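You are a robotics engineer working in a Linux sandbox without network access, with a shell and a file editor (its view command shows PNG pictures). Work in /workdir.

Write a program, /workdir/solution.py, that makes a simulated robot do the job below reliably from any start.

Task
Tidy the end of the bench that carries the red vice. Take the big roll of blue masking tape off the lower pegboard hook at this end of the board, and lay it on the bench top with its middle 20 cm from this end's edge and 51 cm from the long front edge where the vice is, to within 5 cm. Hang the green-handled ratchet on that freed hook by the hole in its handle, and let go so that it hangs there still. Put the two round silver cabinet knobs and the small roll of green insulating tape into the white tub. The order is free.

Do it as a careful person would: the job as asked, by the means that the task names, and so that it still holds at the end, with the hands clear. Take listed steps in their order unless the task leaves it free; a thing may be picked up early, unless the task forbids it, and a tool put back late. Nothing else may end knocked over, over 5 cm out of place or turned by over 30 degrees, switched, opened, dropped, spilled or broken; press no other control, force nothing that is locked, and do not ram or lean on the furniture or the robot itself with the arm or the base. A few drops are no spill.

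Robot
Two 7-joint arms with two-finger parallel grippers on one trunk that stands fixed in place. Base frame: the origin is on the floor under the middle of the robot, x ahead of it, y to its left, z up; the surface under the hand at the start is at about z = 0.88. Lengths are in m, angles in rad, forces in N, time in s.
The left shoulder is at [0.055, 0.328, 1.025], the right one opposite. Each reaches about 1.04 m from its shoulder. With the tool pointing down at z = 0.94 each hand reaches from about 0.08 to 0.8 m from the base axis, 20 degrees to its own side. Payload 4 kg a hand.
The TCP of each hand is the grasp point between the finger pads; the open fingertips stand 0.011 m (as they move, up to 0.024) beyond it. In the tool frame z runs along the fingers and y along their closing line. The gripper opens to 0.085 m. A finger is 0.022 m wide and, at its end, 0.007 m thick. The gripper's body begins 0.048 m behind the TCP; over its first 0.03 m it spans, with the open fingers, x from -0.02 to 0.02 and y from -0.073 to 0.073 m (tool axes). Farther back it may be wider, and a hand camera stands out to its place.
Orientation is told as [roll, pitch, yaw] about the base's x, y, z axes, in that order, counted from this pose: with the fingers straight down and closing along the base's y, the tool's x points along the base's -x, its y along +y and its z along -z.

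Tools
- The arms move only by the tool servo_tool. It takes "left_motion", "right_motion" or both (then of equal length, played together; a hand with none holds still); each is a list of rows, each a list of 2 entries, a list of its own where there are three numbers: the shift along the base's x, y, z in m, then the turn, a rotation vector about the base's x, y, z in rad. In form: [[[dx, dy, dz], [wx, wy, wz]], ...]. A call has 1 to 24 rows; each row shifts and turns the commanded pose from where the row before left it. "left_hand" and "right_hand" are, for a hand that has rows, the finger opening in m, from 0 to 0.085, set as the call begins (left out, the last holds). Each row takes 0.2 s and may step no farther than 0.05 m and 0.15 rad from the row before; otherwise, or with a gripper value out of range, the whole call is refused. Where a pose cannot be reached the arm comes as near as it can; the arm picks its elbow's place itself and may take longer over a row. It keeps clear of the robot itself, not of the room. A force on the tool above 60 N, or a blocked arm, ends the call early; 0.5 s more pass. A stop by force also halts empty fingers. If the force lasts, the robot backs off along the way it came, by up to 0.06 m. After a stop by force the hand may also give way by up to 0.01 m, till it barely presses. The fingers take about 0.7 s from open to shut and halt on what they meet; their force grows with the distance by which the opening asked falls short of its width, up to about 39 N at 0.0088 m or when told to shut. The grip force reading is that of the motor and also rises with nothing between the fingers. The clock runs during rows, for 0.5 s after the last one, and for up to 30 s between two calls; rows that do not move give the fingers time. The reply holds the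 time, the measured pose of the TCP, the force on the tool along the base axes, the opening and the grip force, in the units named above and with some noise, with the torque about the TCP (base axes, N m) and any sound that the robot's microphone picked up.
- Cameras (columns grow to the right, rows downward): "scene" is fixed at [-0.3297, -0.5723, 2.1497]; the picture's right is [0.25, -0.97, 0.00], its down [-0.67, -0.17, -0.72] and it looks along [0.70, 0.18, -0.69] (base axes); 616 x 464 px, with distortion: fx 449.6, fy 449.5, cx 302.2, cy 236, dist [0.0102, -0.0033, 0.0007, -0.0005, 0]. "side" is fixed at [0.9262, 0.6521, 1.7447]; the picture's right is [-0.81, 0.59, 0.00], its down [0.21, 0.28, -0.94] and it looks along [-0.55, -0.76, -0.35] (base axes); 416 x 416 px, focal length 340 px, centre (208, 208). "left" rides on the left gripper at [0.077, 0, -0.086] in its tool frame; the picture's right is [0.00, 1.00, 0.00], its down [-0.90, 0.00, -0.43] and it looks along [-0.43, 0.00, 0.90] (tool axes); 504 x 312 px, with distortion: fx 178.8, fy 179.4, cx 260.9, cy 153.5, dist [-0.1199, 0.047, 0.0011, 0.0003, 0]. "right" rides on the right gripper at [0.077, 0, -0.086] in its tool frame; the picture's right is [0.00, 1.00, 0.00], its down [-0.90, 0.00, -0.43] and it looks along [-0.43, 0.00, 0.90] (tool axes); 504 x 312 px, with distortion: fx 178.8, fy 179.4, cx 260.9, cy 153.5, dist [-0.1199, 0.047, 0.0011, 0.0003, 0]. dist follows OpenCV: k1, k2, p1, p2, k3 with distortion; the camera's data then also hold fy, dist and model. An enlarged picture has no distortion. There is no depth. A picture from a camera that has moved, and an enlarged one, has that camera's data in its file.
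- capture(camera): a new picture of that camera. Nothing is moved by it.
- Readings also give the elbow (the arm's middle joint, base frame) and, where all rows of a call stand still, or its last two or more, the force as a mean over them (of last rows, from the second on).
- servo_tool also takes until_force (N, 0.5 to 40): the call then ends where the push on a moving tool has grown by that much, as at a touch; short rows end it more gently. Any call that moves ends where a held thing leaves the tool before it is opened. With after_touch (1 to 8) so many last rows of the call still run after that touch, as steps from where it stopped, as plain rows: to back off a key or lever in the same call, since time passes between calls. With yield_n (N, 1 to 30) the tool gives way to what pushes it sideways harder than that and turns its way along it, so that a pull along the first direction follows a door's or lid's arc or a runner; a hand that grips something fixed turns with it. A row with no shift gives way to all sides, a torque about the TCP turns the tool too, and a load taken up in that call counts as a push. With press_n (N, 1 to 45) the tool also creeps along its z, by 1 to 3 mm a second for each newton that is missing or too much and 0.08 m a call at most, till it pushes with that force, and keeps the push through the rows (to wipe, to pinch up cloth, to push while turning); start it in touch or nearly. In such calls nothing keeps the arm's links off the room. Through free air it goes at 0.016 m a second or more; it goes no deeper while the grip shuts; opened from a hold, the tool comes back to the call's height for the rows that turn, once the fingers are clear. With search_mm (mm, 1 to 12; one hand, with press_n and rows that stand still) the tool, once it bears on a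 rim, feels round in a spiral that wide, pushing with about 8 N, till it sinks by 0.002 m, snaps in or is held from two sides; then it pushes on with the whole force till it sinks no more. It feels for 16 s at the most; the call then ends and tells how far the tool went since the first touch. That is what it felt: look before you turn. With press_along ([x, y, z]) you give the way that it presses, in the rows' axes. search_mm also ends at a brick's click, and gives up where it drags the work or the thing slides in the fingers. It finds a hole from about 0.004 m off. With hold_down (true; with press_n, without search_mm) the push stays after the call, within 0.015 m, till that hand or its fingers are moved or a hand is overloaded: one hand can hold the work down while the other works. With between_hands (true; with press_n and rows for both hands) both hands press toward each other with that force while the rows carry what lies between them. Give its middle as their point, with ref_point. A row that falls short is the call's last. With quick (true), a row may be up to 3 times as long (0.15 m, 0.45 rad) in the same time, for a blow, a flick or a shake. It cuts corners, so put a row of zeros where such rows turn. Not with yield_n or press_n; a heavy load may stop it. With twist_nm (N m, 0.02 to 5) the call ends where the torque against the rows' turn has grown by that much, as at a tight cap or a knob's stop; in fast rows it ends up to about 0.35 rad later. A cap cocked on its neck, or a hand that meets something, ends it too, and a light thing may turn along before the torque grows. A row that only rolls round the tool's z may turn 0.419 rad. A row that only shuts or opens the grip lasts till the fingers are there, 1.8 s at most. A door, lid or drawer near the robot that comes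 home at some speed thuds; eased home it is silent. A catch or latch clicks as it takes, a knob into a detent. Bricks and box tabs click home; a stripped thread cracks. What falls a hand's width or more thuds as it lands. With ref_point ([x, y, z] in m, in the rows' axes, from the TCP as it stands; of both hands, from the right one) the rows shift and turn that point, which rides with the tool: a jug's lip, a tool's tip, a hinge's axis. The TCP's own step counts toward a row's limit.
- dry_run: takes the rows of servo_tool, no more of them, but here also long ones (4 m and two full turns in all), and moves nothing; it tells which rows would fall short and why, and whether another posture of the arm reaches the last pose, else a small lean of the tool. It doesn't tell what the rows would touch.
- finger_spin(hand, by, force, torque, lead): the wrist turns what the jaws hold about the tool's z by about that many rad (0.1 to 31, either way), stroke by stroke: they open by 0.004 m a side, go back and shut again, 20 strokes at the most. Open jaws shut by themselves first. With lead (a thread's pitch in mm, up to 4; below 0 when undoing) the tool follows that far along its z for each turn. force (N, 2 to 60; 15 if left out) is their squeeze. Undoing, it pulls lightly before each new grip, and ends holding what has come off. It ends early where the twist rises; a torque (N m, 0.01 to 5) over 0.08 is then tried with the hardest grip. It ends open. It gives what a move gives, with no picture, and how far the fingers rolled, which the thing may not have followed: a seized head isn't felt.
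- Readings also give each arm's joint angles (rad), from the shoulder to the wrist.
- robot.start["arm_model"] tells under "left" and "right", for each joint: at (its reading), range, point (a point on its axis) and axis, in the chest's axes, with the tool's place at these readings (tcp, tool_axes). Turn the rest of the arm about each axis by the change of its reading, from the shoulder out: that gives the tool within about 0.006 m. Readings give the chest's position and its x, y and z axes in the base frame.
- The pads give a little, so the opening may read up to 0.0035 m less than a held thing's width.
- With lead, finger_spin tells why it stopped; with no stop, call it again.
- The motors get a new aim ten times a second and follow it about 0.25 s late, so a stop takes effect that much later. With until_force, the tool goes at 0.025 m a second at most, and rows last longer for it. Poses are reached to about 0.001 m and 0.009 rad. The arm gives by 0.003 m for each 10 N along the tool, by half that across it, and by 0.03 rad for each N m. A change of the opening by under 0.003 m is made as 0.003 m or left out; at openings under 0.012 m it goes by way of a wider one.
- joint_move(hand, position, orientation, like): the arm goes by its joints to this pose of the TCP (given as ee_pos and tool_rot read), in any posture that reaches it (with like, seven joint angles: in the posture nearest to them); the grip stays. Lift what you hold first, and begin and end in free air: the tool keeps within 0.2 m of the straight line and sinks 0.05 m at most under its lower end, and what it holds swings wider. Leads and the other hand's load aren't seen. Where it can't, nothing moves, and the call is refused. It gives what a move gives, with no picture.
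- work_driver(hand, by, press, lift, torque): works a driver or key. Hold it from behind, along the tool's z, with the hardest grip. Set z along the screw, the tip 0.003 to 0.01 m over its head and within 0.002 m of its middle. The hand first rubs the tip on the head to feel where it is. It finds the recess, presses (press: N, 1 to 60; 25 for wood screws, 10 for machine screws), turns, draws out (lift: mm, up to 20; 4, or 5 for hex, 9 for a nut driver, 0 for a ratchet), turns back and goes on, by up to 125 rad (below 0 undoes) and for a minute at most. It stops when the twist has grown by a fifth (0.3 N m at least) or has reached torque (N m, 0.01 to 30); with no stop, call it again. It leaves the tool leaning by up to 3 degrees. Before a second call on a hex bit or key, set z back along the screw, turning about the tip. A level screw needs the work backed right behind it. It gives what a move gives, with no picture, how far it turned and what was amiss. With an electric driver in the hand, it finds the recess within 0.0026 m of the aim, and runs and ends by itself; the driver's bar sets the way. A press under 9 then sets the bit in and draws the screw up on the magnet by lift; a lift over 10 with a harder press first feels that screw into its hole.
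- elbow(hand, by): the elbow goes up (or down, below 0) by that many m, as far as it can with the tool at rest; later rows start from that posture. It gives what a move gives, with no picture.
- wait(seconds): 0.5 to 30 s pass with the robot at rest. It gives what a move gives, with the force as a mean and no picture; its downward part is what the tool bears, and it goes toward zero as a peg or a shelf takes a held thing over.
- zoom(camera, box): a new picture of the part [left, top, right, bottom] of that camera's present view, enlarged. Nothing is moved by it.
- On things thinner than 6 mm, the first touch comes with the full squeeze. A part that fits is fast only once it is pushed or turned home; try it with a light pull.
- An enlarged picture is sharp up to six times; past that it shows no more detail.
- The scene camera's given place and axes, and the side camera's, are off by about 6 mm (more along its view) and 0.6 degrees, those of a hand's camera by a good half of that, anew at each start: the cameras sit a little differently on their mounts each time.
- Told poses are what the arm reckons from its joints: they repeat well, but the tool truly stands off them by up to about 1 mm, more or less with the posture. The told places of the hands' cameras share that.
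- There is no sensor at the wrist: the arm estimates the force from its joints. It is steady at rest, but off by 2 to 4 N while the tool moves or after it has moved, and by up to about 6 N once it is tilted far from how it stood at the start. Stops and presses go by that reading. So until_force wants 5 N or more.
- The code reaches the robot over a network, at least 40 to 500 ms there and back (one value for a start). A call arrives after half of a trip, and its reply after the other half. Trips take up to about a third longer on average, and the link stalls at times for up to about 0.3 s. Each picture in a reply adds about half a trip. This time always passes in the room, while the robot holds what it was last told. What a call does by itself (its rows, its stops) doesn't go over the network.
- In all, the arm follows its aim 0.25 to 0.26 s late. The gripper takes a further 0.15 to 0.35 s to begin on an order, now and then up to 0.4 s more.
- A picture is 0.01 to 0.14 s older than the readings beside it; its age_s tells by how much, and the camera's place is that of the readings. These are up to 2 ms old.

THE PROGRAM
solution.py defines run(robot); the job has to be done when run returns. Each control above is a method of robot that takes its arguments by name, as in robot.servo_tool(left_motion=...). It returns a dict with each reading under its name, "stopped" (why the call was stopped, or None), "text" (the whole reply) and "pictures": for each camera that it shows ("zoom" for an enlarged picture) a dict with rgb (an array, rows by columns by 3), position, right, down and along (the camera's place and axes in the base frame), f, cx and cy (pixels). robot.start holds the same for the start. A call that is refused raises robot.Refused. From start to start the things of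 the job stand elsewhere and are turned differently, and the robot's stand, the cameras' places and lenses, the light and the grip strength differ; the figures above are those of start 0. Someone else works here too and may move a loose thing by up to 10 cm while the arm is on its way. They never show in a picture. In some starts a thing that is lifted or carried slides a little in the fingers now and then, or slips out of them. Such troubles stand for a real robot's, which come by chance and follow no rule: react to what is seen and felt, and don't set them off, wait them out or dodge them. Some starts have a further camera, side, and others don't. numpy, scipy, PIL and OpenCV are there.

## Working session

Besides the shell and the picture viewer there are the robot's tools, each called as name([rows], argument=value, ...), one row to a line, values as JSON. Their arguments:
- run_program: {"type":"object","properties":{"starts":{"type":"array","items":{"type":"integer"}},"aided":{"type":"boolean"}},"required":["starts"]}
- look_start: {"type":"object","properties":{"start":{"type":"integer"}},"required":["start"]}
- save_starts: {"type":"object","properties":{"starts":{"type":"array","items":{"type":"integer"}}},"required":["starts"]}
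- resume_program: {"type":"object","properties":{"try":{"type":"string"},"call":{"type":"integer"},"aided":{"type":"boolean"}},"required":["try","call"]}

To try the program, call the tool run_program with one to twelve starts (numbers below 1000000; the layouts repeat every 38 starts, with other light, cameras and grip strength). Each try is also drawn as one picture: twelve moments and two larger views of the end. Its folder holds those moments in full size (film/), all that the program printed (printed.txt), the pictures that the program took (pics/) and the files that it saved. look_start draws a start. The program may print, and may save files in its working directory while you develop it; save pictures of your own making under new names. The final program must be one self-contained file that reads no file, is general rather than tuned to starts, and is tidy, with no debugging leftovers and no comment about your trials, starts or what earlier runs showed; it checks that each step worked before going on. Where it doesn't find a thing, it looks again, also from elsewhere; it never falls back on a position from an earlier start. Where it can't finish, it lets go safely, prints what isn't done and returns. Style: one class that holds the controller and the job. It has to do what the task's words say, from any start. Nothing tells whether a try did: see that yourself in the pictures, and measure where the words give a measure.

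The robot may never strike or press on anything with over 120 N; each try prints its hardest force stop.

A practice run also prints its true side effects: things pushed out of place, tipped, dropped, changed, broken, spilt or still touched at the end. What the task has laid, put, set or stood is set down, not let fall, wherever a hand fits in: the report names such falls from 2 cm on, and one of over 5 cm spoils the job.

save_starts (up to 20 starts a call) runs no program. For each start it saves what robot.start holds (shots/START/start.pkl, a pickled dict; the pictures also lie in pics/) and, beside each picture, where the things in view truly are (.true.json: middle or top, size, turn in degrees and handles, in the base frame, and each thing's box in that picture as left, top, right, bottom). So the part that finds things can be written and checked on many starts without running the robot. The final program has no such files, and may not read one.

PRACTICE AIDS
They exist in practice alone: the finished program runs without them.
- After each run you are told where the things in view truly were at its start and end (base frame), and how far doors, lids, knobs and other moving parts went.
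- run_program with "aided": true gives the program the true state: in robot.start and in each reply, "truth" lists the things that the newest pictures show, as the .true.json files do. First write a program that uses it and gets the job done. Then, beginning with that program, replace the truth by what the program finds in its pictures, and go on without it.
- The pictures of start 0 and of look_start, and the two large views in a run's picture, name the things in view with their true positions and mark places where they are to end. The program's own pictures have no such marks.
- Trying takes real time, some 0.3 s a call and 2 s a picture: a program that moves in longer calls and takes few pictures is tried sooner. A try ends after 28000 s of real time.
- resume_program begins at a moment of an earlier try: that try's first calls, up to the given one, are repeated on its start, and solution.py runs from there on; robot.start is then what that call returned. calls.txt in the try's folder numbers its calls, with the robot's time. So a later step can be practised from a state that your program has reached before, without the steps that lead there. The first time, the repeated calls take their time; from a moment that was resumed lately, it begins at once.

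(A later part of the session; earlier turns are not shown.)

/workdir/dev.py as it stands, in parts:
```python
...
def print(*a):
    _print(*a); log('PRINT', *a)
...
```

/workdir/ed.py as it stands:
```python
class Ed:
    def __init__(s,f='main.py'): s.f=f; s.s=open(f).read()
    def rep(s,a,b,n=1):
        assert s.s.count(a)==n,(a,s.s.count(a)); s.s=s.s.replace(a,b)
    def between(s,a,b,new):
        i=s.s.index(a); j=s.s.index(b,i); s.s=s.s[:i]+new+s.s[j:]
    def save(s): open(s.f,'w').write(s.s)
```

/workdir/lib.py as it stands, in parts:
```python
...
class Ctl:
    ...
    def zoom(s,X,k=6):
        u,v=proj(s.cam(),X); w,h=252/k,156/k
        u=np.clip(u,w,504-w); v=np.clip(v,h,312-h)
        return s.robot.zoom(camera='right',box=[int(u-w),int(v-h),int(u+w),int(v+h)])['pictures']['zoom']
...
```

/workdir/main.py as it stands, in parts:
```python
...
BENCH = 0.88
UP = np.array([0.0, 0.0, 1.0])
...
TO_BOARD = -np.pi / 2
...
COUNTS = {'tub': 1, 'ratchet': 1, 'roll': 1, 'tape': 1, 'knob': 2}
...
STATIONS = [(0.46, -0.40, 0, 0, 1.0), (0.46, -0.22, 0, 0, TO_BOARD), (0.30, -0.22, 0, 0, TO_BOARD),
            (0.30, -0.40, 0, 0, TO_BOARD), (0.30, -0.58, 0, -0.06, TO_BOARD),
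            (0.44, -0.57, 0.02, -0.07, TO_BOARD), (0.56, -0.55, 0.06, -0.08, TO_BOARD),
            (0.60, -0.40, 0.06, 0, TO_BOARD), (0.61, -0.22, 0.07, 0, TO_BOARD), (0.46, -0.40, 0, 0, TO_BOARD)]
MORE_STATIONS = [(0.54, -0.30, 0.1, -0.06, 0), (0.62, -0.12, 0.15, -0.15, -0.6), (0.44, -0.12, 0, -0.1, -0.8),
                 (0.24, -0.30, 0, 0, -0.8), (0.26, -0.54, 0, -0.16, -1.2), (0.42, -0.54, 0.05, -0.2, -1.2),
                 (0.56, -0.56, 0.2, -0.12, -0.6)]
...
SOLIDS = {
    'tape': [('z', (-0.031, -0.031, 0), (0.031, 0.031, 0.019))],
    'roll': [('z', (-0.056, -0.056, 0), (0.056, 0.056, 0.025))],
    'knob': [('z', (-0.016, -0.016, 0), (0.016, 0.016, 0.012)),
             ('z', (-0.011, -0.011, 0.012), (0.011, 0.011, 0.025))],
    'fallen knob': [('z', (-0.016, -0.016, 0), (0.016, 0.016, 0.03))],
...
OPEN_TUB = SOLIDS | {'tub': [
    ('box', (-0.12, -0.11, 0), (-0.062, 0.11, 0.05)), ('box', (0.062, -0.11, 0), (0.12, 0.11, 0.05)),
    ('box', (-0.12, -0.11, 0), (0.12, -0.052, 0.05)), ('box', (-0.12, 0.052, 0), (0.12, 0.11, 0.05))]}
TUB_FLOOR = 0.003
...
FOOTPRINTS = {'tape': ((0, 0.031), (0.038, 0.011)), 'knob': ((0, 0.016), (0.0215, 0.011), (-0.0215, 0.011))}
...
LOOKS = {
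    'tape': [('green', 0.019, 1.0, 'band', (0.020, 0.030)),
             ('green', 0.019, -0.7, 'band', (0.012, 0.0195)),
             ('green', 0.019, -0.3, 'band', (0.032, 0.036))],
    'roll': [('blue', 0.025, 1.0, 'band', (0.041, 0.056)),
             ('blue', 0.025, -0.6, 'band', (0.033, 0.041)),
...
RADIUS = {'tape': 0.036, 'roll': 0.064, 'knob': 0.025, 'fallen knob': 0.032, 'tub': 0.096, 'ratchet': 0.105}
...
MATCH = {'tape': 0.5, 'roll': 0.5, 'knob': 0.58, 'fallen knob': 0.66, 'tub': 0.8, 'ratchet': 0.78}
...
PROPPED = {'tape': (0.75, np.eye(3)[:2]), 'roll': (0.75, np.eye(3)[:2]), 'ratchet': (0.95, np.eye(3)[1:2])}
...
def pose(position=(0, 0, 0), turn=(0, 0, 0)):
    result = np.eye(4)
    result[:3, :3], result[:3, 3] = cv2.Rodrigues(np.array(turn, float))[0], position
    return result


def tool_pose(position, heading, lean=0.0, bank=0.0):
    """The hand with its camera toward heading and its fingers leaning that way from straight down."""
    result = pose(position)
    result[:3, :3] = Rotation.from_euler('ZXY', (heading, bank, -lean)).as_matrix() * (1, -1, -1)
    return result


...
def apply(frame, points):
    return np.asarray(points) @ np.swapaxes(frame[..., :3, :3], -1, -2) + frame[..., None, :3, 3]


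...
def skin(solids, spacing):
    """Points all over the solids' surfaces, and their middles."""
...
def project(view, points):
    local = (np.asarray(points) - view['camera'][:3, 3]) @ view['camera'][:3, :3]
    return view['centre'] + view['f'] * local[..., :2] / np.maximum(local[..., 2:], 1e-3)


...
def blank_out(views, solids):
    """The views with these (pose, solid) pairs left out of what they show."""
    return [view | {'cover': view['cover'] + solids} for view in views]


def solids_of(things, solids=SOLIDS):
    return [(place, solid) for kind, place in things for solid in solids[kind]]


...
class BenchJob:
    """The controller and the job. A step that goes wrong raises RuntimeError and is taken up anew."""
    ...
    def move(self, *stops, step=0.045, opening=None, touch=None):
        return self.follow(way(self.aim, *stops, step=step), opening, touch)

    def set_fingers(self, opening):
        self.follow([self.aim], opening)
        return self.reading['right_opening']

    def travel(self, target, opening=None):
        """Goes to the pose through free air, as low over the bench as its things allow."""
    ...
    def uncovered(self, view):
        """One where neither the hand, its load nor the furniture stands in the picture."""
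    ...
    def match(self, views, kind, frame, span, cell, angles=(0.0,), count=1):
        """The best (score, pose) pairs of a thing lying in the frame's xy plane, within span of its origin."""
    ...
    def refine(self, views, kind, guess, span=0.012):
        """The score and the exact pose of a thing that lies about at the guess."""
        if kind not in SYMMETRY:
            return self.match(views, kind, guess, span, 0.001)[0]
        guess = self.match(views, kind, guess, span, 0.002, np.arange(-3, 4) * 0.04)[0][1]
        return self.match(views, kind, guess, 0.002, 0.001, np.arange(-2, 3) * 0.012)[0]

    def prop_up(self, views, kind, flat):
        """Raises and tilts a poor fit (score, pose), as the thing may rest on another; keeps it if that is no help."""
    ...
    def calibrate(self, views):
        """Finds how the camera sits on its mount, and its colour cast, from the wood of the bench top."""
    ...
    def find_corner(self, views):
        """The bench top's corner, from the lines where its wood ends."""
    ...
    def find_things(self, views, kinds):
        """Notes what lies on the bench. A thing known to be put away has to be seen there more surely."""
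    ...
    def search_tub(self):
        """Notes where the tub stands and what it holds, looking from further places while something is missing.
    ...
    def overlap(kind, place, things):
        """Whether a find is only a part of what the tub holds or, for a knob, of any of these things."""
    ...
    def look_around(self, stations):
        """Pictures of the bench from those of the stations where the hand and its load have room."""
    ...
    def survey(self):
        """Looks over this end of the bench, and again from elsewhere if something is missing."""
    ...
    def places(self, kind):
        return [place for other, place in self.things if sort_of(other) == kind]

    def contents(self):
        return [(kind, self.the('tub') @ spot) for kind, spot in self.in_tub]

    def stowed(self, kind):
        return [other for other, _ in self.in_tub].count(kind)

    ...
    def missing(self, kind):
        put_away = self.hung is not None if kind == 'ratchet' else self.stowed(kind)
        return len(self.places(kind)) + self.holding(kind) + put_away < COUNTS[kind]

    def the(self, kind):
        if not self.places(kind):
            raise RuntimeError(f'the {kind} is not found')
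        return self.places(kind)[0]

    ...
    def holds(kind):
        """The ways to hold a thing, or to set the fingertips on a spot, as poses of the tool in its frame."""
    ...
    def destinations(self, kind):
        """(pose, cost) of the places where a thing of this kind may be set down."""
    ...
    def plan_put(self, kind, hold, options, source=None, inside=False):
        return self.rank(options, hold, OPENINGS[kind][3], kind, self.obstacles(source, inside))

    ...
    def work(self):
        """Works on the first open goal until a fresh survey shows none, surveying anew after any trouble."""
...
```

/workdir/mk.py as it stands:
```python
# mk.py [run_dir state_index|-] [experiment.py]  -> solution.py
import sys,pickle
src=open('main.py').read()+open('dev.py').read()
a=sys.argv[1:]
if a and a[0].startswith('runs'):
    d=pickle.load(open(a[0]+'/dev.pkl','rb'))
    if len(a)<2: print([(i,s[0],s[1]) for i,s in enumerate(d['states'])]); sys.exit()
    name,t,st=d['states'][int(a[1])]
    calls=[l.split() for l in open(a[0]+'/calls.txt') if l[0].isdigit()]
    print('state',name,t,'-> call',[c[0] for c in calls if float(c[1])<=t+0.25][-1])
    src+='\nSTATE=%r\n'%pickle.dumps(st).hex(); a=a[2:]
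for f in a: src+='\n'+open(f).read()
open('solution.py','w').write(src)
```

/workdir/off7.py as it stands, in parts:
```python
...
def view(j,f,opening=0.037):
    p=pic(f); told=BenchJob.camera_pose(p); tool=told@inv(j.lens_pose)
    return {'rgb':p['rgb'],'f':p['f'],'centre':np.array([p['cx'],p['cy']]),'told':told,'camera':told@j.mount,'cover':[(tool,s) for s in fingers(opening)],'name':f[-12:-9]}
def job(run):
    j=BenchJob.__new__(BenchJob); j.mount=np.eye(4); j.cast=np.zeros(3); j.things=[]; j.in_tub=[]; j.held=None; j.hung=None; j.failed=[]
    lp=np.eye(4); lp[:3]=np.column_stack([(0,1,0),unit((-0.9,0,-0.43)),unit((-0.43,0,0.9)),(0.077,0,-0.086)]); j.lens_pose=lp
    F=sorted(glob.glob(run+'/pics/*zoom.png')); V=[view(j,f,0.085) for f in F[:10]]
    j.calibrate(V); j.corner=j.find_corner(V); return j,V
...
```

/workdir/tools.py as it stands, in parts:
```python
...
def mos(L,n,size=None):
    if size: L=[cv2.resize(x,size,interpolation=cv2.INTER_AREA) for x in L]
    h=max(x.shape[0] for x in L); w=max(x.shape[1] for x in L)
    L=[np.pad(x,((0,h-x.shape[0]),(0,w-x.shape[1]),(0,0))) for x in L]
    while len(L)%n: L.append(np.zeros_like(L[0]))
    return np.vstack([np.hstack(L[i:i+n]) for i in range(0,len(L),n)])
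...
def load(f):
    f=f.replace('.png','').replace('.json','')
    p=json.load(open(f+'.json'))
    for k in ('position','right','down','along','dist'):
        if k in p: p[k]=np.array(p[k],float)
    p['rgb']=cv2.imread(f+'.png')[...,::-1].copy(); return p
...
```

```bash
cd /workdir && P=runs/081_start260/pics; sed -n 26,48p runs/081_start260/calls.txt | tr '\n' ';'; echo; python3 tools.py tmp.png 3 $P/038_zoom.png $P/067_zoom.png $P/073_zoom.png $P/075_zoom.png $P/078_zoom.png $P/080_zoom.png $P/085_zoom.png $P/133_zoom.png $P/190_zoom.png; ls $P | grep png | sed -n 75,200p | cut -c1-3 | tr '\n' ' '; python3 - <<'E'
import glob,json,numpy as np
for f in sorted(glob.glob('/workdir/runs/081_start270/pics/*zoom.json')):
    p=json.load(open(f))
    if p['position'][2]>1.25 and 480<p['f']<520 and p['position'][2]<1.3: print(f[-13:-10],np.round(p['position'],2).tolist(),end=' | ')
E
```

```text
26 61.1 s servo_tool;27 66.5 s servo_tool;28 66.7 s zoom;29 95.6 s servo_tool;30 95.7 s zoom;31 101.2 s servo_tool;32 103.0 s servo_tool;33 105.0 s servo_tool;34 109.5 s servo_tool;35 112.5 s servo_tool;36 115.5 s joint_move;37 120.6 s servo_tool;38 120.7 s zoom;39 125.6 s servo_tool;40 125.7 s zoom;41 127.6 s servo_tool;42 127.7 s zoom;43 129.8 s servo_tool;44 129.9 s zoom;45 132.0 s servo_tool;46 132.1 s zoom;47 134.0 s servo_tool;48 134.1 s zoom;
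183 185 187 190 192 194 196 198 201 203 205 207 209 211 214 216 218 220 223 230 232 235 237 239 241 243 245 247 249 252 254 256 258 260 262 264 266 269 271 273 275 278 280 282 284 293 295 297 299 301 303 305 307 310 312 314 316 318 320 323 325 327 329 331 333 335 338 340 342 344 346 353 361 365 368 370 372 374 376 378 380 382 384 386 388 390 393 395 397 399 401 403 405 407 412 414 416 425 429 435 437 439 440 443 447 452 454 459 461 465 471 476 478 484 490 492 496 498 500 502 504 506 508 510 512 514 077 [0.72, -0.27, 1.27] | 092 [0.72, -0.27, 1.27] | 138 [0.73, -0.27, 1.27] | 
```

View /workdir/tmp.png

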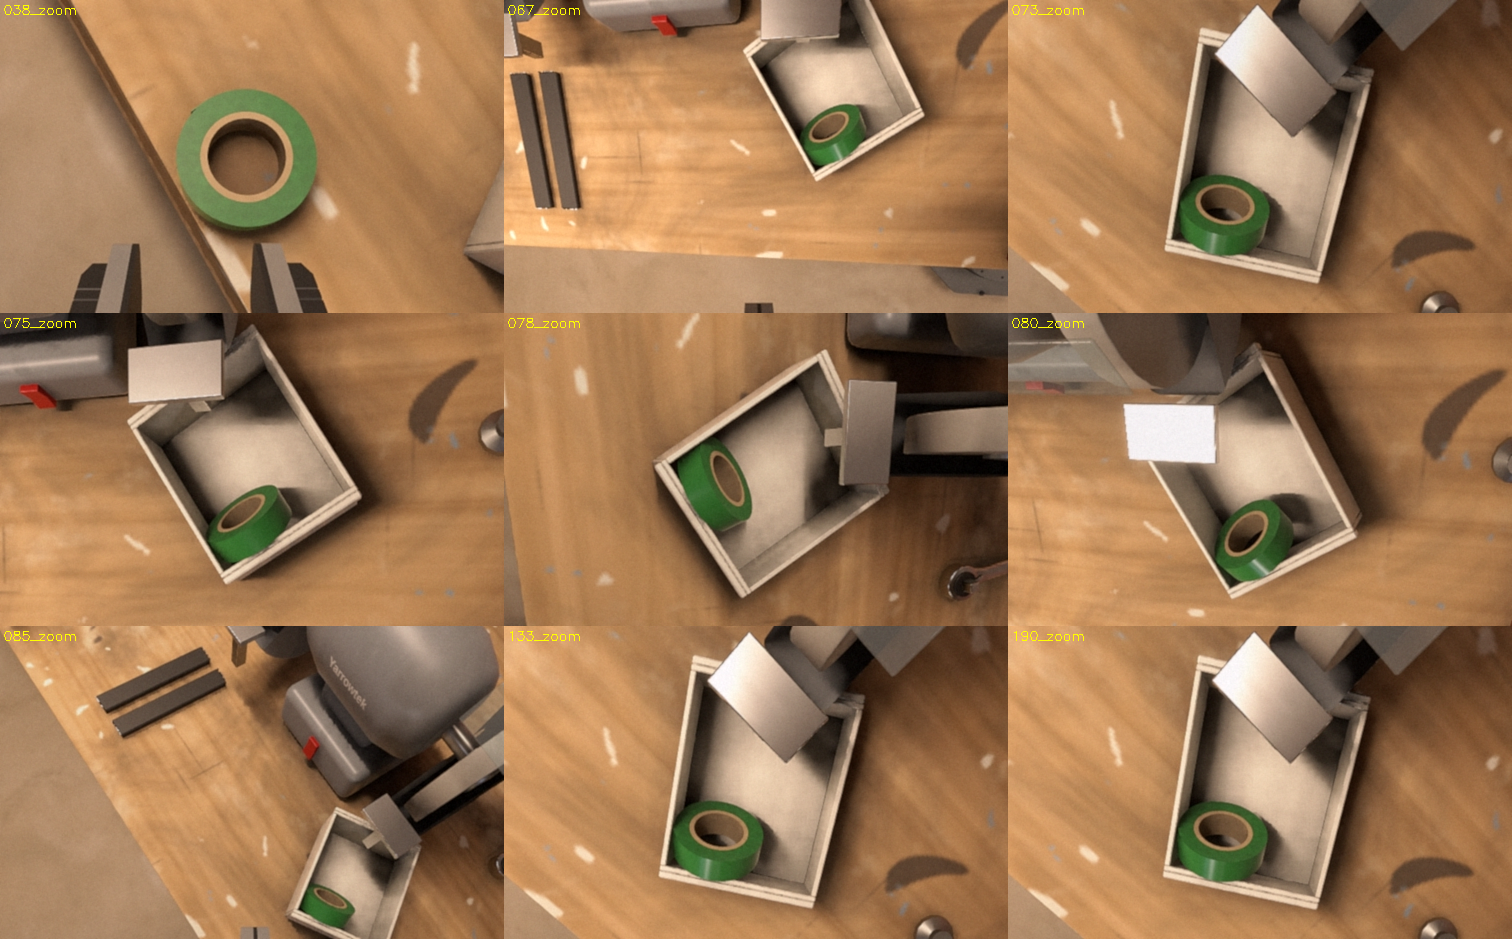

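```bash
cd /workdir && cat > t11.py <<'E'
from off7 import *
import time
from tools import mos
def draw(v,kind,p):
    im=v['rgb'][...,::-1].copy()
    for s in SOLIDS[kind]:
        cv2.polylines(im,[cv2.convexHull(project(v,apply(p,skin([s],0.005))).astype(np.int32))],True,(0,255,255),1)
    return im
run='runs/081_start260'; j,V=job(run); j.find_things(V,['tub']); print(j.corner,j.the('tub')[:3,3])
LOOKS['fallen tape']=[('green',0.03,1.0,'band',(0,0.025))]; RADIUS['fallen tape']=0.03
L=[]
for names in ((73,75,78,80),(133,135,137,139)):
    W=[view(j,run+'/pics/%03d_zoom.png'%n,0.0) for n in names]
    for n in range(1,5):
        sc,tub=j.refine(W[:n],'tub',j.the('tub'))
        flat=j.match(W[:n],'tape',tub@pose(TUB_FLOOR*UP),(0.034,0.024),0.001)[0]
        t=time.time(); s,p=j.prop_up(W[:n],'tape',flat)
        b=j.match(W[:n],'fallen tape',tub@pose(TUB_FLOOR*UP),(0.048,0.038),0.001)[0]
        print(n,'tub %.2f flat %.2f -> %.2f'%(sc,flat[0],s),(inv(tub)@p)[:3,3].round(3),'tilt %.0f'%np.degrees(np.arccos(min(1,p[2,2]))),'%.1fs'%(time.time()-t),'blob %.2f'%b[0],(inv(tub)@b[1])[:2,3].round(3))
    L+=[draw(v,'tape',p) for v in W]
L+=[cv2.imread('runs/081_start270/pics/138_zoom.png')]+[cv2.imread(run+'/pics/%03d_zoom.png'%n) for n in (353,361,365)]
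cv2.imwrite('tmp.png',mos(L,4))
E
python3 t11.py
```

```text
[ 0.201 -0.111  0.88 ] [ 0.60385771 -0.29648586  0.88      ]
1 tub 1.11 flat 0.42 -> 0.85 [-0.044  0.02   0.025] tilt 51 0.4s blob 0.60 [-0.041  0.028]
2 tub 1.10 flat 0.29 -> 0.85 [-0.044  0.021  0.025] tilt 51 0.7s blob 0.62 [-0.04   0.029]
3 tub 1.07 flat 0.24 -> 0.24 [-0.034  0.02   0.003] tilt 0 0.0s blob 0.62 [-0.039  0.027]
4 tub 1.06 flat 0.24 -> 0.24 [-0.034  0.021  0.003] tilt 0 0.0s blob 0.61 [-0.039  0.027]
1 tub 1.12 flat 0.41 -> 0.84 [-0.044  0.021  0.025] tilt 51 0.4s blob 0.60 [-0.041  0.029]
2 tub 1.11 flat 0.28 -> 0.84 [-0.044  0.021  0.025] tilt 51 0.6s blob 0.62 [-0.04   0.029]
3 tub 1.08 flat 0.24 -> 0.24 [-0.034  0.021  0.003] tilt 0 0.0s blob 0.62 [-0.039  0.028]
4 tub 1.07 flat 0.24 -> 0.24 [-0.034  0.021  0.003] tilt 0 0.0s blob 0.61 [-0.039  0.028]
```

View /workdir/tmp.png

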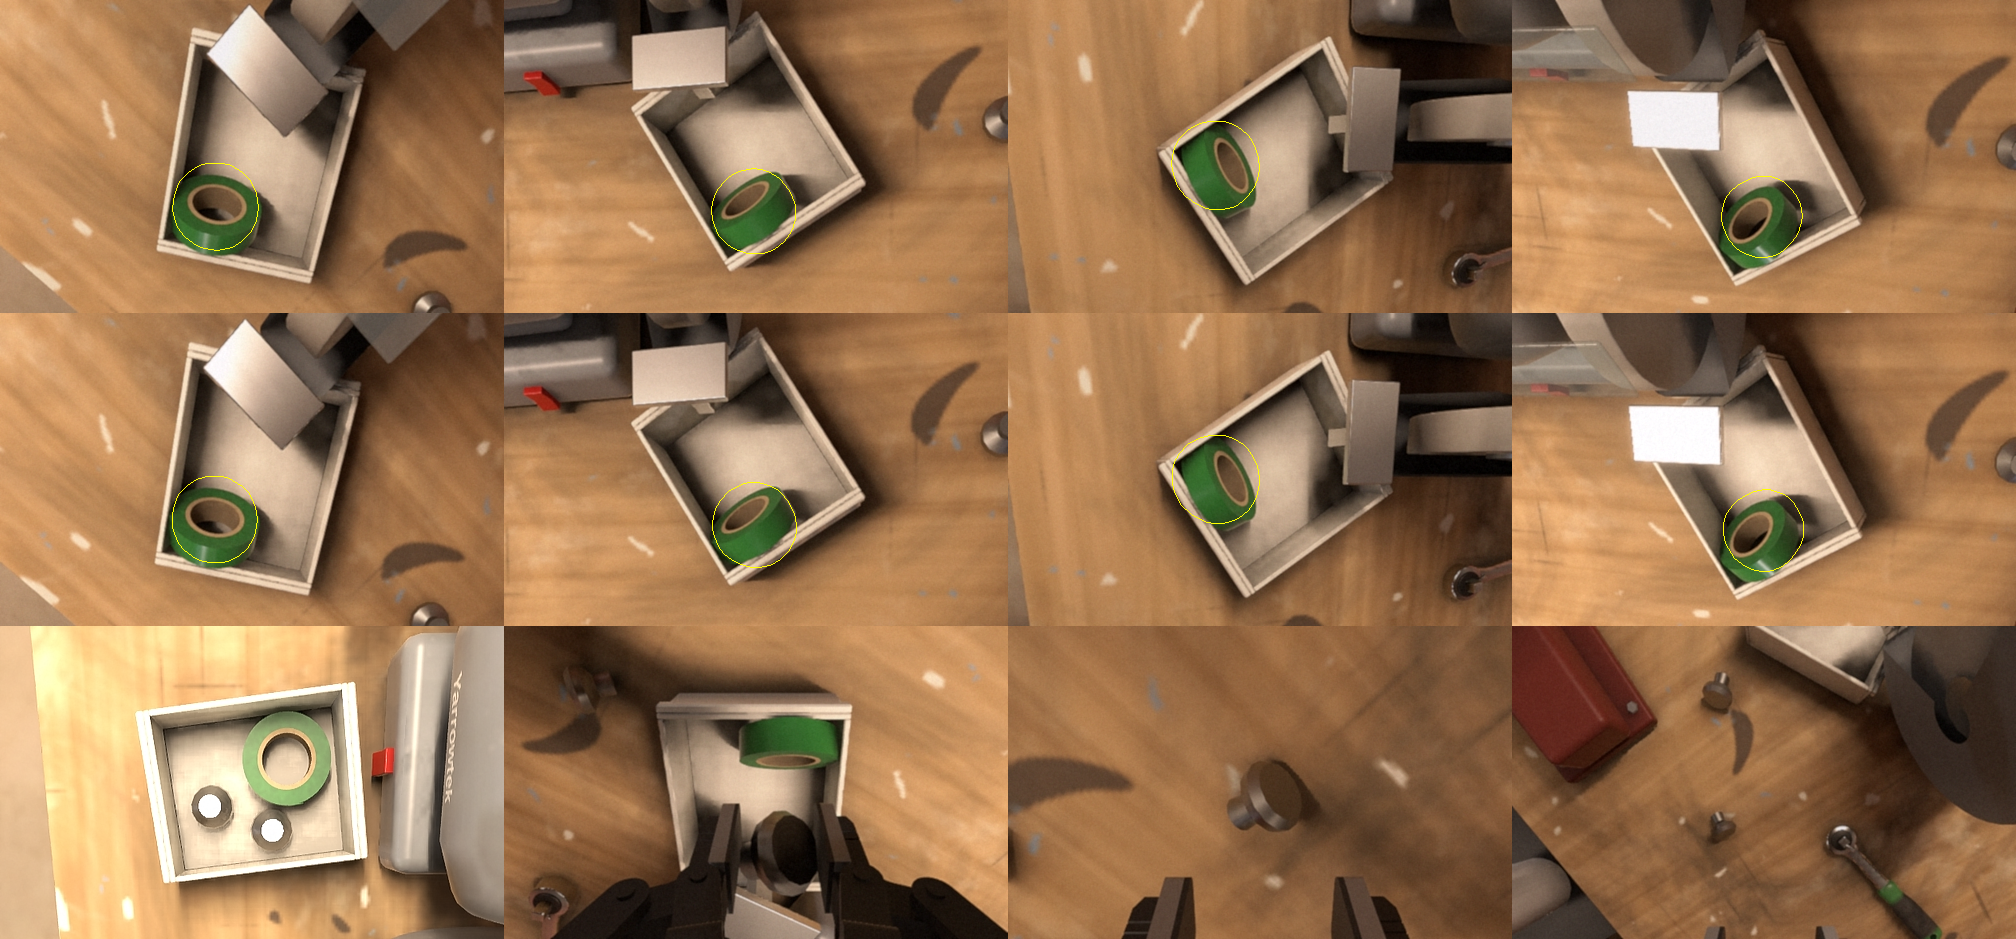

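```bash
cd /workdir && python3 - <<'E'
import glob,re,numpy as np
a=[]
for f in glob.glob('runs/*/log.txt'):
    for l in open(f):
        m=re.match(r'TUB .*? tape\[([-\d.]+)',l)
        if m: a.append((float(m.group(1)),f.split('/')[1]))
s=np.array([x for x,_ in a]); print(len(s),np.histogram(s,[-1,0.05,0.1,0.15,0.25,0.5,0.6,0.7,0.75,0.8,0.9,2]))
print(sorted(set((x,f) for x,f in a if 0.1<x<0.76)))
E
cat off10.py rg.py; ls -la reg0.pkl reg1.pkl
```

```text
464 (array([ 36,   0,   0,   0,   0,   0,   0,   0,   9,  98, 321]), array([-1.  ,  0.05,  0.1 ,  0.15,  0.25,  0.5 ,  0.6 ,  0.7 ,  0.75,
        0.8 ,  0.9 ,  2.  ]))
[]
# regression of find_things: v9 against main on saved surveys
import pickle,glob,sys,time,numpy as np
import main, main_v9
part=int(sys.argv[1]); runs=[d[:-8] for d in sorted(glob.glob('runs/0[5-7]*/dev.pkl')) if d[5:8] in ('056','063','064','065','071','074')]
def tgt(s): return (s[0]+s[2],s[1]+s[3],0.88)
def fit(M,D,W,kinds):
    j=M.BenchJob.__new__(M.BenchJob); j.mount,j.cast,j.corner=D['mount'],D['cast'],D['corner']; j.things=[]; j.in_tub=[]; j.held=j.hung=None
    out=[]; ref=j.refine; j.refine=lambda v,k,*a:(out.append((k,ref(v,k,*a))),out[-1][1])[1]
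    t=time.time(); j.find_things(W,kinds); t=time.time()-t
    th=[(k,p,next(f[0] for kk,f in out if f[1] is p)) for k,p in j.things]
    gh={k:max([f[0] for kk,f in out if kk==k and all(np.linalg.norm((f[1]-p)[:2,3])>0.03 or M.sort_of(k)!=M.sort_of(k2) for k2,p in j.things)],default=0) for k in kinds}
    return th,gh,t
res=[]
for run in runs[part::2]:
    D=pickle.load(open(run+'/dev.pkl','rb')); V=D['views']
    idx=[k for k in range(len(V)-9) if all(np.allclose(V[k+m]['target'],tgt(main.STATIONS[m])) for m in range(10))]
    sets=[(k,V[k:k+10],list(main.COUNTS)) for k in idx[:1]+idx[1:][-1:]]
    for k in idx:
        m=[q for q in range(k+10,min(k+15,len(V)-6)) if all(np.allclose(V[q+n]['target'],tgt(main.MORE_STATIONS[n])) for n in range(7))]
        if m: sets.append((k,V[k:k+10]+V[m[0]:m[0]+7],[*main.COUNTS,'fallen knob']))
    for k,W,kinds in sets:
        a,b=(fit(M,D,W,kinds) for M in (main_v9,main)); res.append((run,k,len(W),a,b))
        pickle.dump(res,open('reg%d.pkl'%part,'wb'))
import pickle,numpy as np,collections
R=sum((pickle.load(open('reg%d.pkl'%p,'rb')) for p in (0,1)),[]); print(len(R))
T=[collections.defaultdict(list) for _ in (0,1)]; G=[collections.defaultdict(list) for _ in (0,1)]; D=collections.defaultdict(list)
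for run,k,n,a,b in R:
    for i,x in enumerate((a,b)):
        for kind,p,s in x[0]: T[i][kind].append(s)
        for kind,s in x[1].items(): G[i][kind].append(s)
    for A,B,name in ((a,b,'only old'),(b,a,'only new')):
        for kind,p,s in A[0]:
            d=min([np.linalg.norm((p-q)[:3,3]) for k2,q,_ in B[0] if k2.split()[-1]==kind.split()[-1]],default=1)
            if d>0.003: print(run,k,n,name,kind,p[:3,3].round(3),'%.2f'%s,'d %.3f'%d)
            else: D[kind].append(d)
for kind in G[0]:
    print(kind,len(T[0][kind]),len(T[1][kind]),'true min',np.sort(T[0][kind])[:4].round(2),np.sort(T[1][kind])[:4].round(2),'ghost max',np.sort(G[0][kind])[::-1][:4].round(2),np.sort(G[1][kind])[::-1][:4].round(2),'maxd %.4f'%max(D[kind],default=0))
print('time',np.mean([r[3][2] for r in R]),np.mean([r[4][2] for r in R]))
-rw-r--r-- 1 agent agent 95181 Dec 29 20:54 reg0.pkl
-rw-r--r-- 1 agent agent 93925 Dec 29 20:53 reg1.pkl
```

```bash
cd /workdir && python3 - <<'E'
from ed import Ed
e=Ed()
e.rep("if 0.25 < flat[0] < sure else ()","if 0.15 < flat[0] < sure else ()")
e.rep('''                for score, place in self.match(rest, kind, tub @ pose(TUB_FLOOR * UP), span, 0.001, count=4):
                    least = MATCH[kind] + (-0.06 if self.stowed(sort) < known[sort] else 0.04)
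                    if score > least and self.missing(sort) and not self.overlap(kind, place, self.contents()):
''','''                fits = self.match(rest, kind, tub @ pose(TUB_FLOOR * UP), span, 0.001, count=4)
                for score, place in [self.prop_up(rest, kind, fits[0])] if kind in PROPPED else fits:
                    least = MATCH[kind] + (-0.06 if self.stowed(sort) < known[sort] else 0.04)
                    seen_inside = score > least and place[2, 3] < BENCH + 0.04
                    if seen_inside and self.missing(sort) and not self.overlap(kind, place, self.contents()):
''')
e.save()
E
cat > t12.py <<'E'
# ghosts of the tape on the bench after prop_up, where the tape truly is in the tub
import pickle,glob,sys,numpy as np
from main import *
def tgt(s): return (s[0]+s[2],s[1]+s[3],0.88)
out=[]
for run in [d[:-8] for d in sorted(glob.glob('runs/0[67]*/dev.pkl')) if d[5:8] in ('063','064','065','071')][int(sys.argv[1])::2]:
    D=pickle.load(open(run+'/dev.pkl','rb')); V=D['views']
    idx=[k for k in range(len(V)-9) if all(np.allclose(V[k+m]['target'],tgt(STATIONS[m])) for m in range(10))]
    for k in idx[:1]:
        j=BenchJob.__new__(BenchJob); j.mount,j.cast,j.corner=D['mount'],D['cast'],D['corner']; j.things=[]; j.in_tub=[]; j.held=j.hung=None
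        W=V[k:k+10]; middle, span = pose(j.corner + (0.342, -0.35, 0)), (0.33, 0.34)
        rough=j.match(W,'tape',middle,span,0.004,count=6); true=rough[0][1]
        g=max((j.refine(W,'tape',p,0.006) for _,p in rough if norm((p-true)[:2,3])>0.08),key=lambda f:f[0],default=None)
        if g: out.append((round(float(g[0]),2),round(float(j.prop_up(W,'tape',g)[0]),2)))
print(sorted(out,key=lambda x:-x[1]))
E
(python3 t12.py 0 & python3 t12.py 1; wait)
cat > t13.py <<'E'
from off7 import *
run='runs/081_start260'; j,V=job(run); j.find_things(V,['tub','ratchet','knob'])
for keep in (2,1):
    W=iter([view(j,run+'/pics/%03d_zoom.png'%n,0.0) for n in (73,75,78,80)]); j.look_from=lambda *a: next(W); j.station=lambda *a: np.eye(4)
    j.things=j.things[:2+keep]; j.in_tub=[]; j.search_tub(); print([(k,p[:3,3].round(3),p[2,2].round(2)) for k,p in j.in_tub], 'views left',len(list(W)))
j.find_things(V,['tub','ratchet','knob']); hold=j.holds('knob')[0]
pl=j.plan_put('knob',hold,j.destinations('knob'),None,True); print([(round(c,2),(inv(j.the('tub'))@p)[:3,3].round(3).tolist()) for c,p,_ in pl[:3]])
E
python3 t13.py
```

```text
[(0.18, 0.18), (0.17, 0.17), (0.16, 0.16), (0.16, 0.16), (0.15, 0.15), (0.15, 0.15), (0.14, 0.14), (0.14, 0.14), (0.14, 0.14), (0.14, 0.14), (0.14, 0.14), (0.14, 0.14), (0.14, 0.14), (0.14, 0.14), (0.14, 0.14), (0.14, 0.14), (0.14, 0.14), (0.13, 0.13), (0.13, 0.13), (0.13, 0.13), (0.13, 0.13)]
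[(0.16, 0.16), (0.16, 0.16), (0.16, 0.16), (0.15, 0.15), (0.15, 0.15), (0.15, 0.15), (0.15, 0.15), (0.14, 0.14), (0.14, 0.14), (0.14, 0.14), (0.14, 0.14), (0.14, 0.14), (0.14, 0.14), (0.14, 0.14), (0.14, 0.14), (0.14, 0.14), (0.14, 0.14), (0.14, 0.14), (0.14, 0.14), (0.14, 0.14), (0.13, 0.13), (0.13, 0.13), (0.13, 0.13)]
[('tape', array([-0.044,  0.02 ,  0.025]), np.float64(0.63))] views left 3
[('tape', array([-0.044,  0.021,  0.025]), np.float64(0.63)), ('knob', array([ 0.041, -0.038,  0.003]), np.float64(1.0))] views left 2
[(np.float64(8.22), [-0.025, -0.03, 0.015]), (np.float64(8.24), [-0.025, -0.03, 0.009]), (np.float64(8.27), [-0.025, -0.03, 0.015])]
```

```bash
cd /workdir && cat > t14.py <<'E'
from off7 import *
from tools import mos
run='runs/081_start260'; j,V=job(run); j.find_things(V,['tub','ratchet','knob']); L=[]
for names in ((73,75,78,80),(133,135,137,139)):
  W=[view(j,run+'/pics/%03d_zoom.png'%n,0.0) for n in names]
  for n in range(1,5):
    sc,tub=j.refine(W[:n],'tub',j.the('tub'))
    tape=j.prop_up(W[:n],'tape',j.match(W[:n],'tape',tub@pose(TUB_FLOOR*UP),(0.034,0.024),0.001)[0])
    rest=blank_out(W[:n],solids_of([('tub',tub),('tape',tape[1])],OPEN_TUB))
    for kind,vs in (('knob',W[:n]),('fallen knob',rest)):
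        r=j.match(vs,kind,tub@pose(TUB_FLOOR*UP),(0.048,0.038),0.001,count=3)
        print(n,'tape %.2f'%tape[0],kind,[(round(float(s),2),((inv(tub)@p)[:2,3]*1000).round().tolist()) for s,p in r])
p=tub@pose((0.041,-0.038,0.003))
for v in rest:
    im=(v['rgb'][...,::-1]*(0.5+0.5*j.uncovered(v))[...,None]).astype(np.uint8).copy()
    cv2.polylines(im,[cv2.convexHull(project(v,apply(p,skin(SOLIDS['fallen knob'],0.005))).astype(np.int32))],True,(0,255,255),1); L.append(im)
cv2.imwrite('tmp.png',mos(L,2))
E
python3 t14.py; cat off8.py
```

```text
1 tape 0.85 knob [(0.47, [44.0, -38.0]), (0.42, [-31.0, 30.0]), (0.33, [3.0, 17.0])]
1 tape 0.85 fallen knob [(0.53, [-41.0, -15.0]), (0.52, [37.0, -38.0]), (0.37, [41.0, 29.0])]
2 tape 0.85 knob [(0.37, [44.0, -37.0]), (0.34, [39.0, 19.0]), (0.34, [-43.0, -38.0])]
2 tape 0.85 fallen knob [(0.72, [41.0, -38.0]), (0.6, [-41.0, -14.0]), (0.35, [24.0, 2.0])]
3 tape 0.85 knob [(0.36, [45.0, -38.0]), (0.35, [41.0, 22.0]), (0.3, [4.0, 15.0])]
3 tape 0.85 fallen knob [(0.73, [41.0, -38.0]), (0.59, [-42.0, -15.0]), (0.45, [4.0, 38.0])]
4 tape 0.83 knob [(0.35, [41.0, 22.0]), (0.32, [47.0, -38.0]), (0.32, [-47.0, -38.0])]
4 tape 0.83 fallen knob [(0.75, [45.0, -38.0]), (0.62, [-39.0, -15.0]), (0.47, [4.0, 38.0])]
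1 tape 0.84 knob [(0.54, [44.0, -38.0]), (0.44, [-31.0, 31.0]), (0.34, [-47.0, -38.0])]
1 tape 0.84 fallen knob [(0.55, [40.0, -38.0]), (0.53, [-41.0, -15.0]), (0.35, [42.0, 29.0])]
2 tape 0.84 knob [(0.39, [40.0, -38.0]), (0.35, [-29.0, 33.0]), (0.35, [40.0, 20.0])]
2 tape 0.84 fallen knob [(0.69, [41.0, -38.0]), (0.58, [-42.0, -14.0]), (0.35, [33.0, 11.0])]
3 tape 0.84 knob [(0.39, [40.0, -38.0]), (0.34, [40.0, 21.0]), (0.31, [3.0, 17.0])]
3 tape 0.84 fallen knob [(0.72, [41.0, -38.0]), (0.59, [-42.0, -14.0]), (0.43, [3.0, 38.0])]
4 tape 0.83 knob [(0.34, [40.0, 21.0]), (0.33, [40.0, -38.0]), (0.32, [-47.0, -38.0])]
4 tape 0.83 fallen knob [(0.73, [44.0, -35.0]), (0.61, [-38.0, -12.0]), (0.43, [3.0, 38.0])]
import pickle,glob,re,numpy as np,sys,os
from main import *
import off7
if not os.path.exists('tubsets.pkl'):
    sets=[]
    for d in sorted(glob.glob('runs/0[5-7]*/dev.pkl')):
        run=d[:-8]
        if int(run[5:8])<56: continue
        L=[l for l in open(run+'/log.txt') if l.startswith('TUB view')]
        if not L: continue
        D=pickle.load(open(d,'rb')); V=D['views']; k=0
        for l in L:
            i=int(l.split()[2]); n=1
            while n<4 and abs(V[i-n]['f']-V[i]['f'])<20 and norm(V[i-n]['target']-V[i]['target'])<0.012 and abs(V[i-n]['target'][2]-0.88)<1e-6 and abs(V[i-n]['told'][2,3]-1.27)<0.01: n+=1
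            if n>1 and not (run.endswith('066_start3') and i not in (24,110)):
                m=re.search(r'\((\S+) (\S+) \S+\) yaw (\S+)',l); tub=pose((float(m[1]),float(m[2]),BENCH),np.radians(float(m[3]))*UP)
                sets.append((run[5:]+':%d'%i,V[i-n+1:i+1],tub,D['cast'],D['corner'],eval(l[l.rindex('] [')+2:])))
    run='runs/076_start251'; j,V=off7.job(run); j.find_things(V,COUNTS)
    W=[off7.view(j,run+'/pics/%03d_zoom.png'%n) for n in (252,255,257,259)]
    sets.append(('251',W,j.refine(W,'tub',j.the('tub'))[1],j.cast,j.corner,[('tape',[-28,18]),('knob',[34,7]),('knob',[15,-35])]))
    pickle.dump(sets,open('tubsets.pkl','wb'))
sets=pickle.load(open('tubsets.pkl','rb'))
WALLS=[(s,(*lo[:2],0),hi) for s,lo,hi in TUB_WALLS]
def test(mode):
    T,G=[],[]
    for name,V,tub,cast,corner,truth in sets:
        j=BenchJob.__new__(BenchJob); j.cast,j.corner=cast,corner; line=name
        for n in range(2,len(V)+1):
            cover=[(tub,s) for s in WALLS] if 'w' in mode else []
            known=[]
            for kind,span in (('tape',(0.034,0.024)),('knob',(0.048,0.038))):
                for s,p in j.match(V[:n],kind,tub@pose(TUB_FLOOR*UP),span,0.001,count=4):
                    if s>MATCH[kind] and not any(j.overlap(kind,p,*t) for t in known): known.append((kind,p))
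            if 't' in mode: cover+=[(p,s) for k,p in known for s in SOLIDS[k]]
            W=[v|{'cover':v['cover']+cover} for v in V[:n]]
            f=[(s,(inv(tub)@p)[:2,3]*1000) for s,p in j.match(W,'fallen knob',tub@pose(TUB_FLOOR*UP),(0.048,0.038),0.001,count=5) if not any(j.overlap('fallen knob',p,*t) for t in known)]
            tr=[s for s,p in f if any(k=='knob' and norm(p-q)<12 for k,q in truth)]; gh=[s for s,p in f if not any(k=='knob' and norm(p-q)<12 for k,q in truth)]
            line+='  n%d T%s G%.2f'%(n,np.round(tr,2).tolist(),max(gh,default=0)); T+=tr; G+=gh
        print(line)
    print(mode,'true min',np.sort(T)[:5].round(2),'ghost max',np.sort(G)[::-1][:5].round(2))
if __name__=='__main__':
    for m in sys.argv[1:]: test(m)
```

View /workdir/tmp.png

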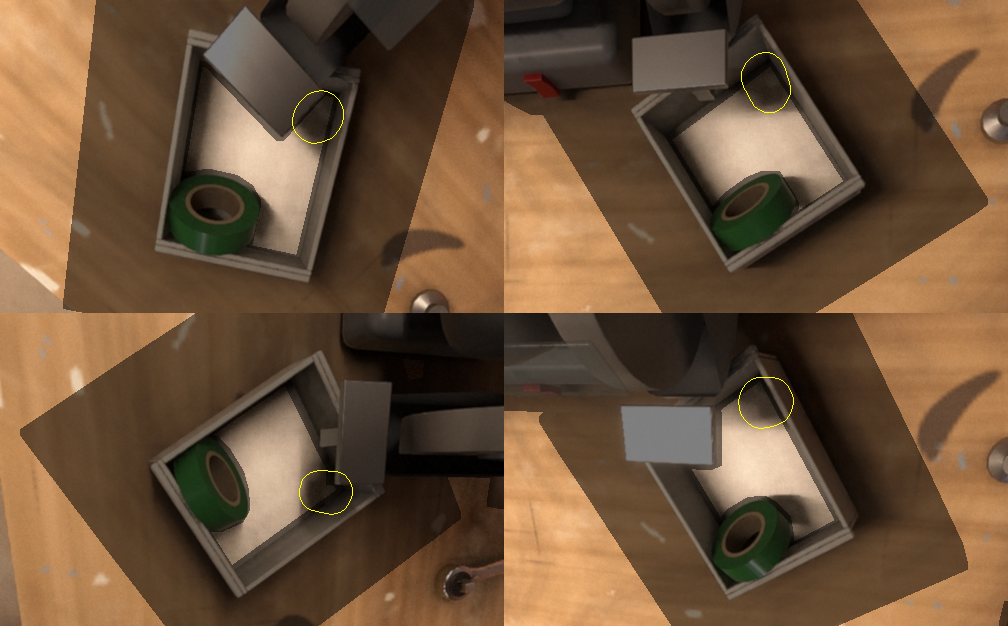

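```bash
cd /workdir && python3 - <<'E'
from ed import Ed
e=Ed()
e.between('    def survey(self):','    # ---------------------------------------------------------------- planning','''    def survey(self):
        """Looks over this end of the bench; for what is missing, again from elsewhere and then into the tub."""
        views = self.look_around(STATIONS)
        if self.corner is None:
            self.calibrate(views)
            self.corner = self.find_corner(views)
        self.find_things(views, COUNTS)
        if any(self.missing(kind) for kind in COUNTS if kind != 'roll' or self.roll_down):
            self.find_things(views + self.look_around(MORE_STATIONS), [*COUNTS, 'fallen knob'])
        if self.places('tub') and any(map(self.missing, FOOTPRINTS)):
            self.search_tub()

''')
e.save()
E
cp main.py main_v12.py; diff main_v11.py main_v12.py; awk 'length>120' main.py | wc -l
cat > e_lean.py <<'E'
def EXPERIMENT(j):
    # first tub-bound tape is let go over the tub's wall, the first knob is let go over the bench; then the whole job
    rng = np.random.default_rng(int(j.lens['rgb'].astype(np.int64).sum()) % 100000)
    put = j.put; todo = {'tape', 'knob'}
    def faulty(place, way_out, inside=False):
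        kind, hold = j.held
        if inside and kind in todo:
            todo.discard(kind); tub = j.the('tub')
            if kind == 'tape':
                local = inv(tub) @ place; local[0, 3] = 0.047 * np.sign(local[0, 3] + 1e-6); local[2, 3] = 0.062; tool = tub @ local @ hold
            else:
                tool = tool_pose((*(j.corner + (0.2, -0.4, 0))[:2], BENCH + 0.09), TO_BOARD, 0.9)
            j.travel(pose(0.06 * UP) @ tool); j.move(tool); j.held = None; j.set_fingers(0.04); j.move(pose(0.06 * UP) @ tool)
            raise RuntimeError(f'FORCED drop of the {kind}')
        return put(place, way_out, inside)
    j.put = faulty
    j.hang_ratchet = j.lay_roll = lambda: None; j.ratchet_ready = j.roll_laid = lambda: True
    j.work(); print([(k, round(float(np.degrees(np.arccos(min(1, p[2, 2])))))) for k, p in j.in_tub])
E
python3 mk.py e_lean.py; python3 -c "import solution"
```

```text
575c575
<         for step in (0.016, 0.016, 0.008, 0.008, 0.004) if 0.25 < flat[0] < sure else ():
---
>         for step in (0.016, 0.016, 0.008, 0.008, 0.004) if 0.15 < flat[0] < sure else ():
716c716,717
<                 for score, place in self.match(rest, kind, tub @ pose(TUB_FLOOR * UP), span, 0.001, count=4):
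---
>                 fits = self.match(rest, kind, tub @ pose(TUB_FLOOR * UP), span, 0.001, count=4)
>                 for score, place in [self.prop_up(rest, kind, fits[0])] if kind in PROPPED else fits:
718c719,720
<                     if score > least and self.missing(sort) and not self.overlap(kind, place, self.contents()):
---
>                     seen_inside = score > least and place[2, 3] < BENCH + 0.04
>                     if seen_inside and self.missing(sort) and not self.overlap(kind, place, self.contents()):
749,760c751,760
<         """Looks over this end of the bench, and again from elsewhere if something is missing."""
<         views = []
<         for stations, kinds in ((STATIONS, COUNTS), (MORE_STATIONS, [*COUNTS, 'fallen knob'])):
<             views += self.look_around(stations)
<             if self.corner is None:
<                 self.calibrate(views)
<                 self.corner = self.find_corner(views)
<             self.find_things(views, kinds)
<             if self.places('tub') and any(map(self.missing, FOOTPRINTS)):
<                 self.search_tub()
<             if not any(self.missing(kind) for kind in COUNTS if kind != 'roll' or self.roll_down):
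<                 return
---
>         """Looks over this end of the bench; for what is missing, again from elsewhere and then into the tub."""
>         views = self.look_around(STATIONS)
>         if self.corner is None:
>             self.calibrate(views)
>             self.corner = self.find_corner(views)
>         self.find_things(views, COUNTS)
>         if any(self.missing(kind) for kind in COUNTS if kind != 'roll' or self.roll_down):
>             self.find_things(views + self.look_around(MORE_STATIONS), [*COUNTS, 'fallen knob'])
>         if self.places('tub') and any(map(self.missing, FOOTPRINTS)):
>             self.search_tub()
0
```

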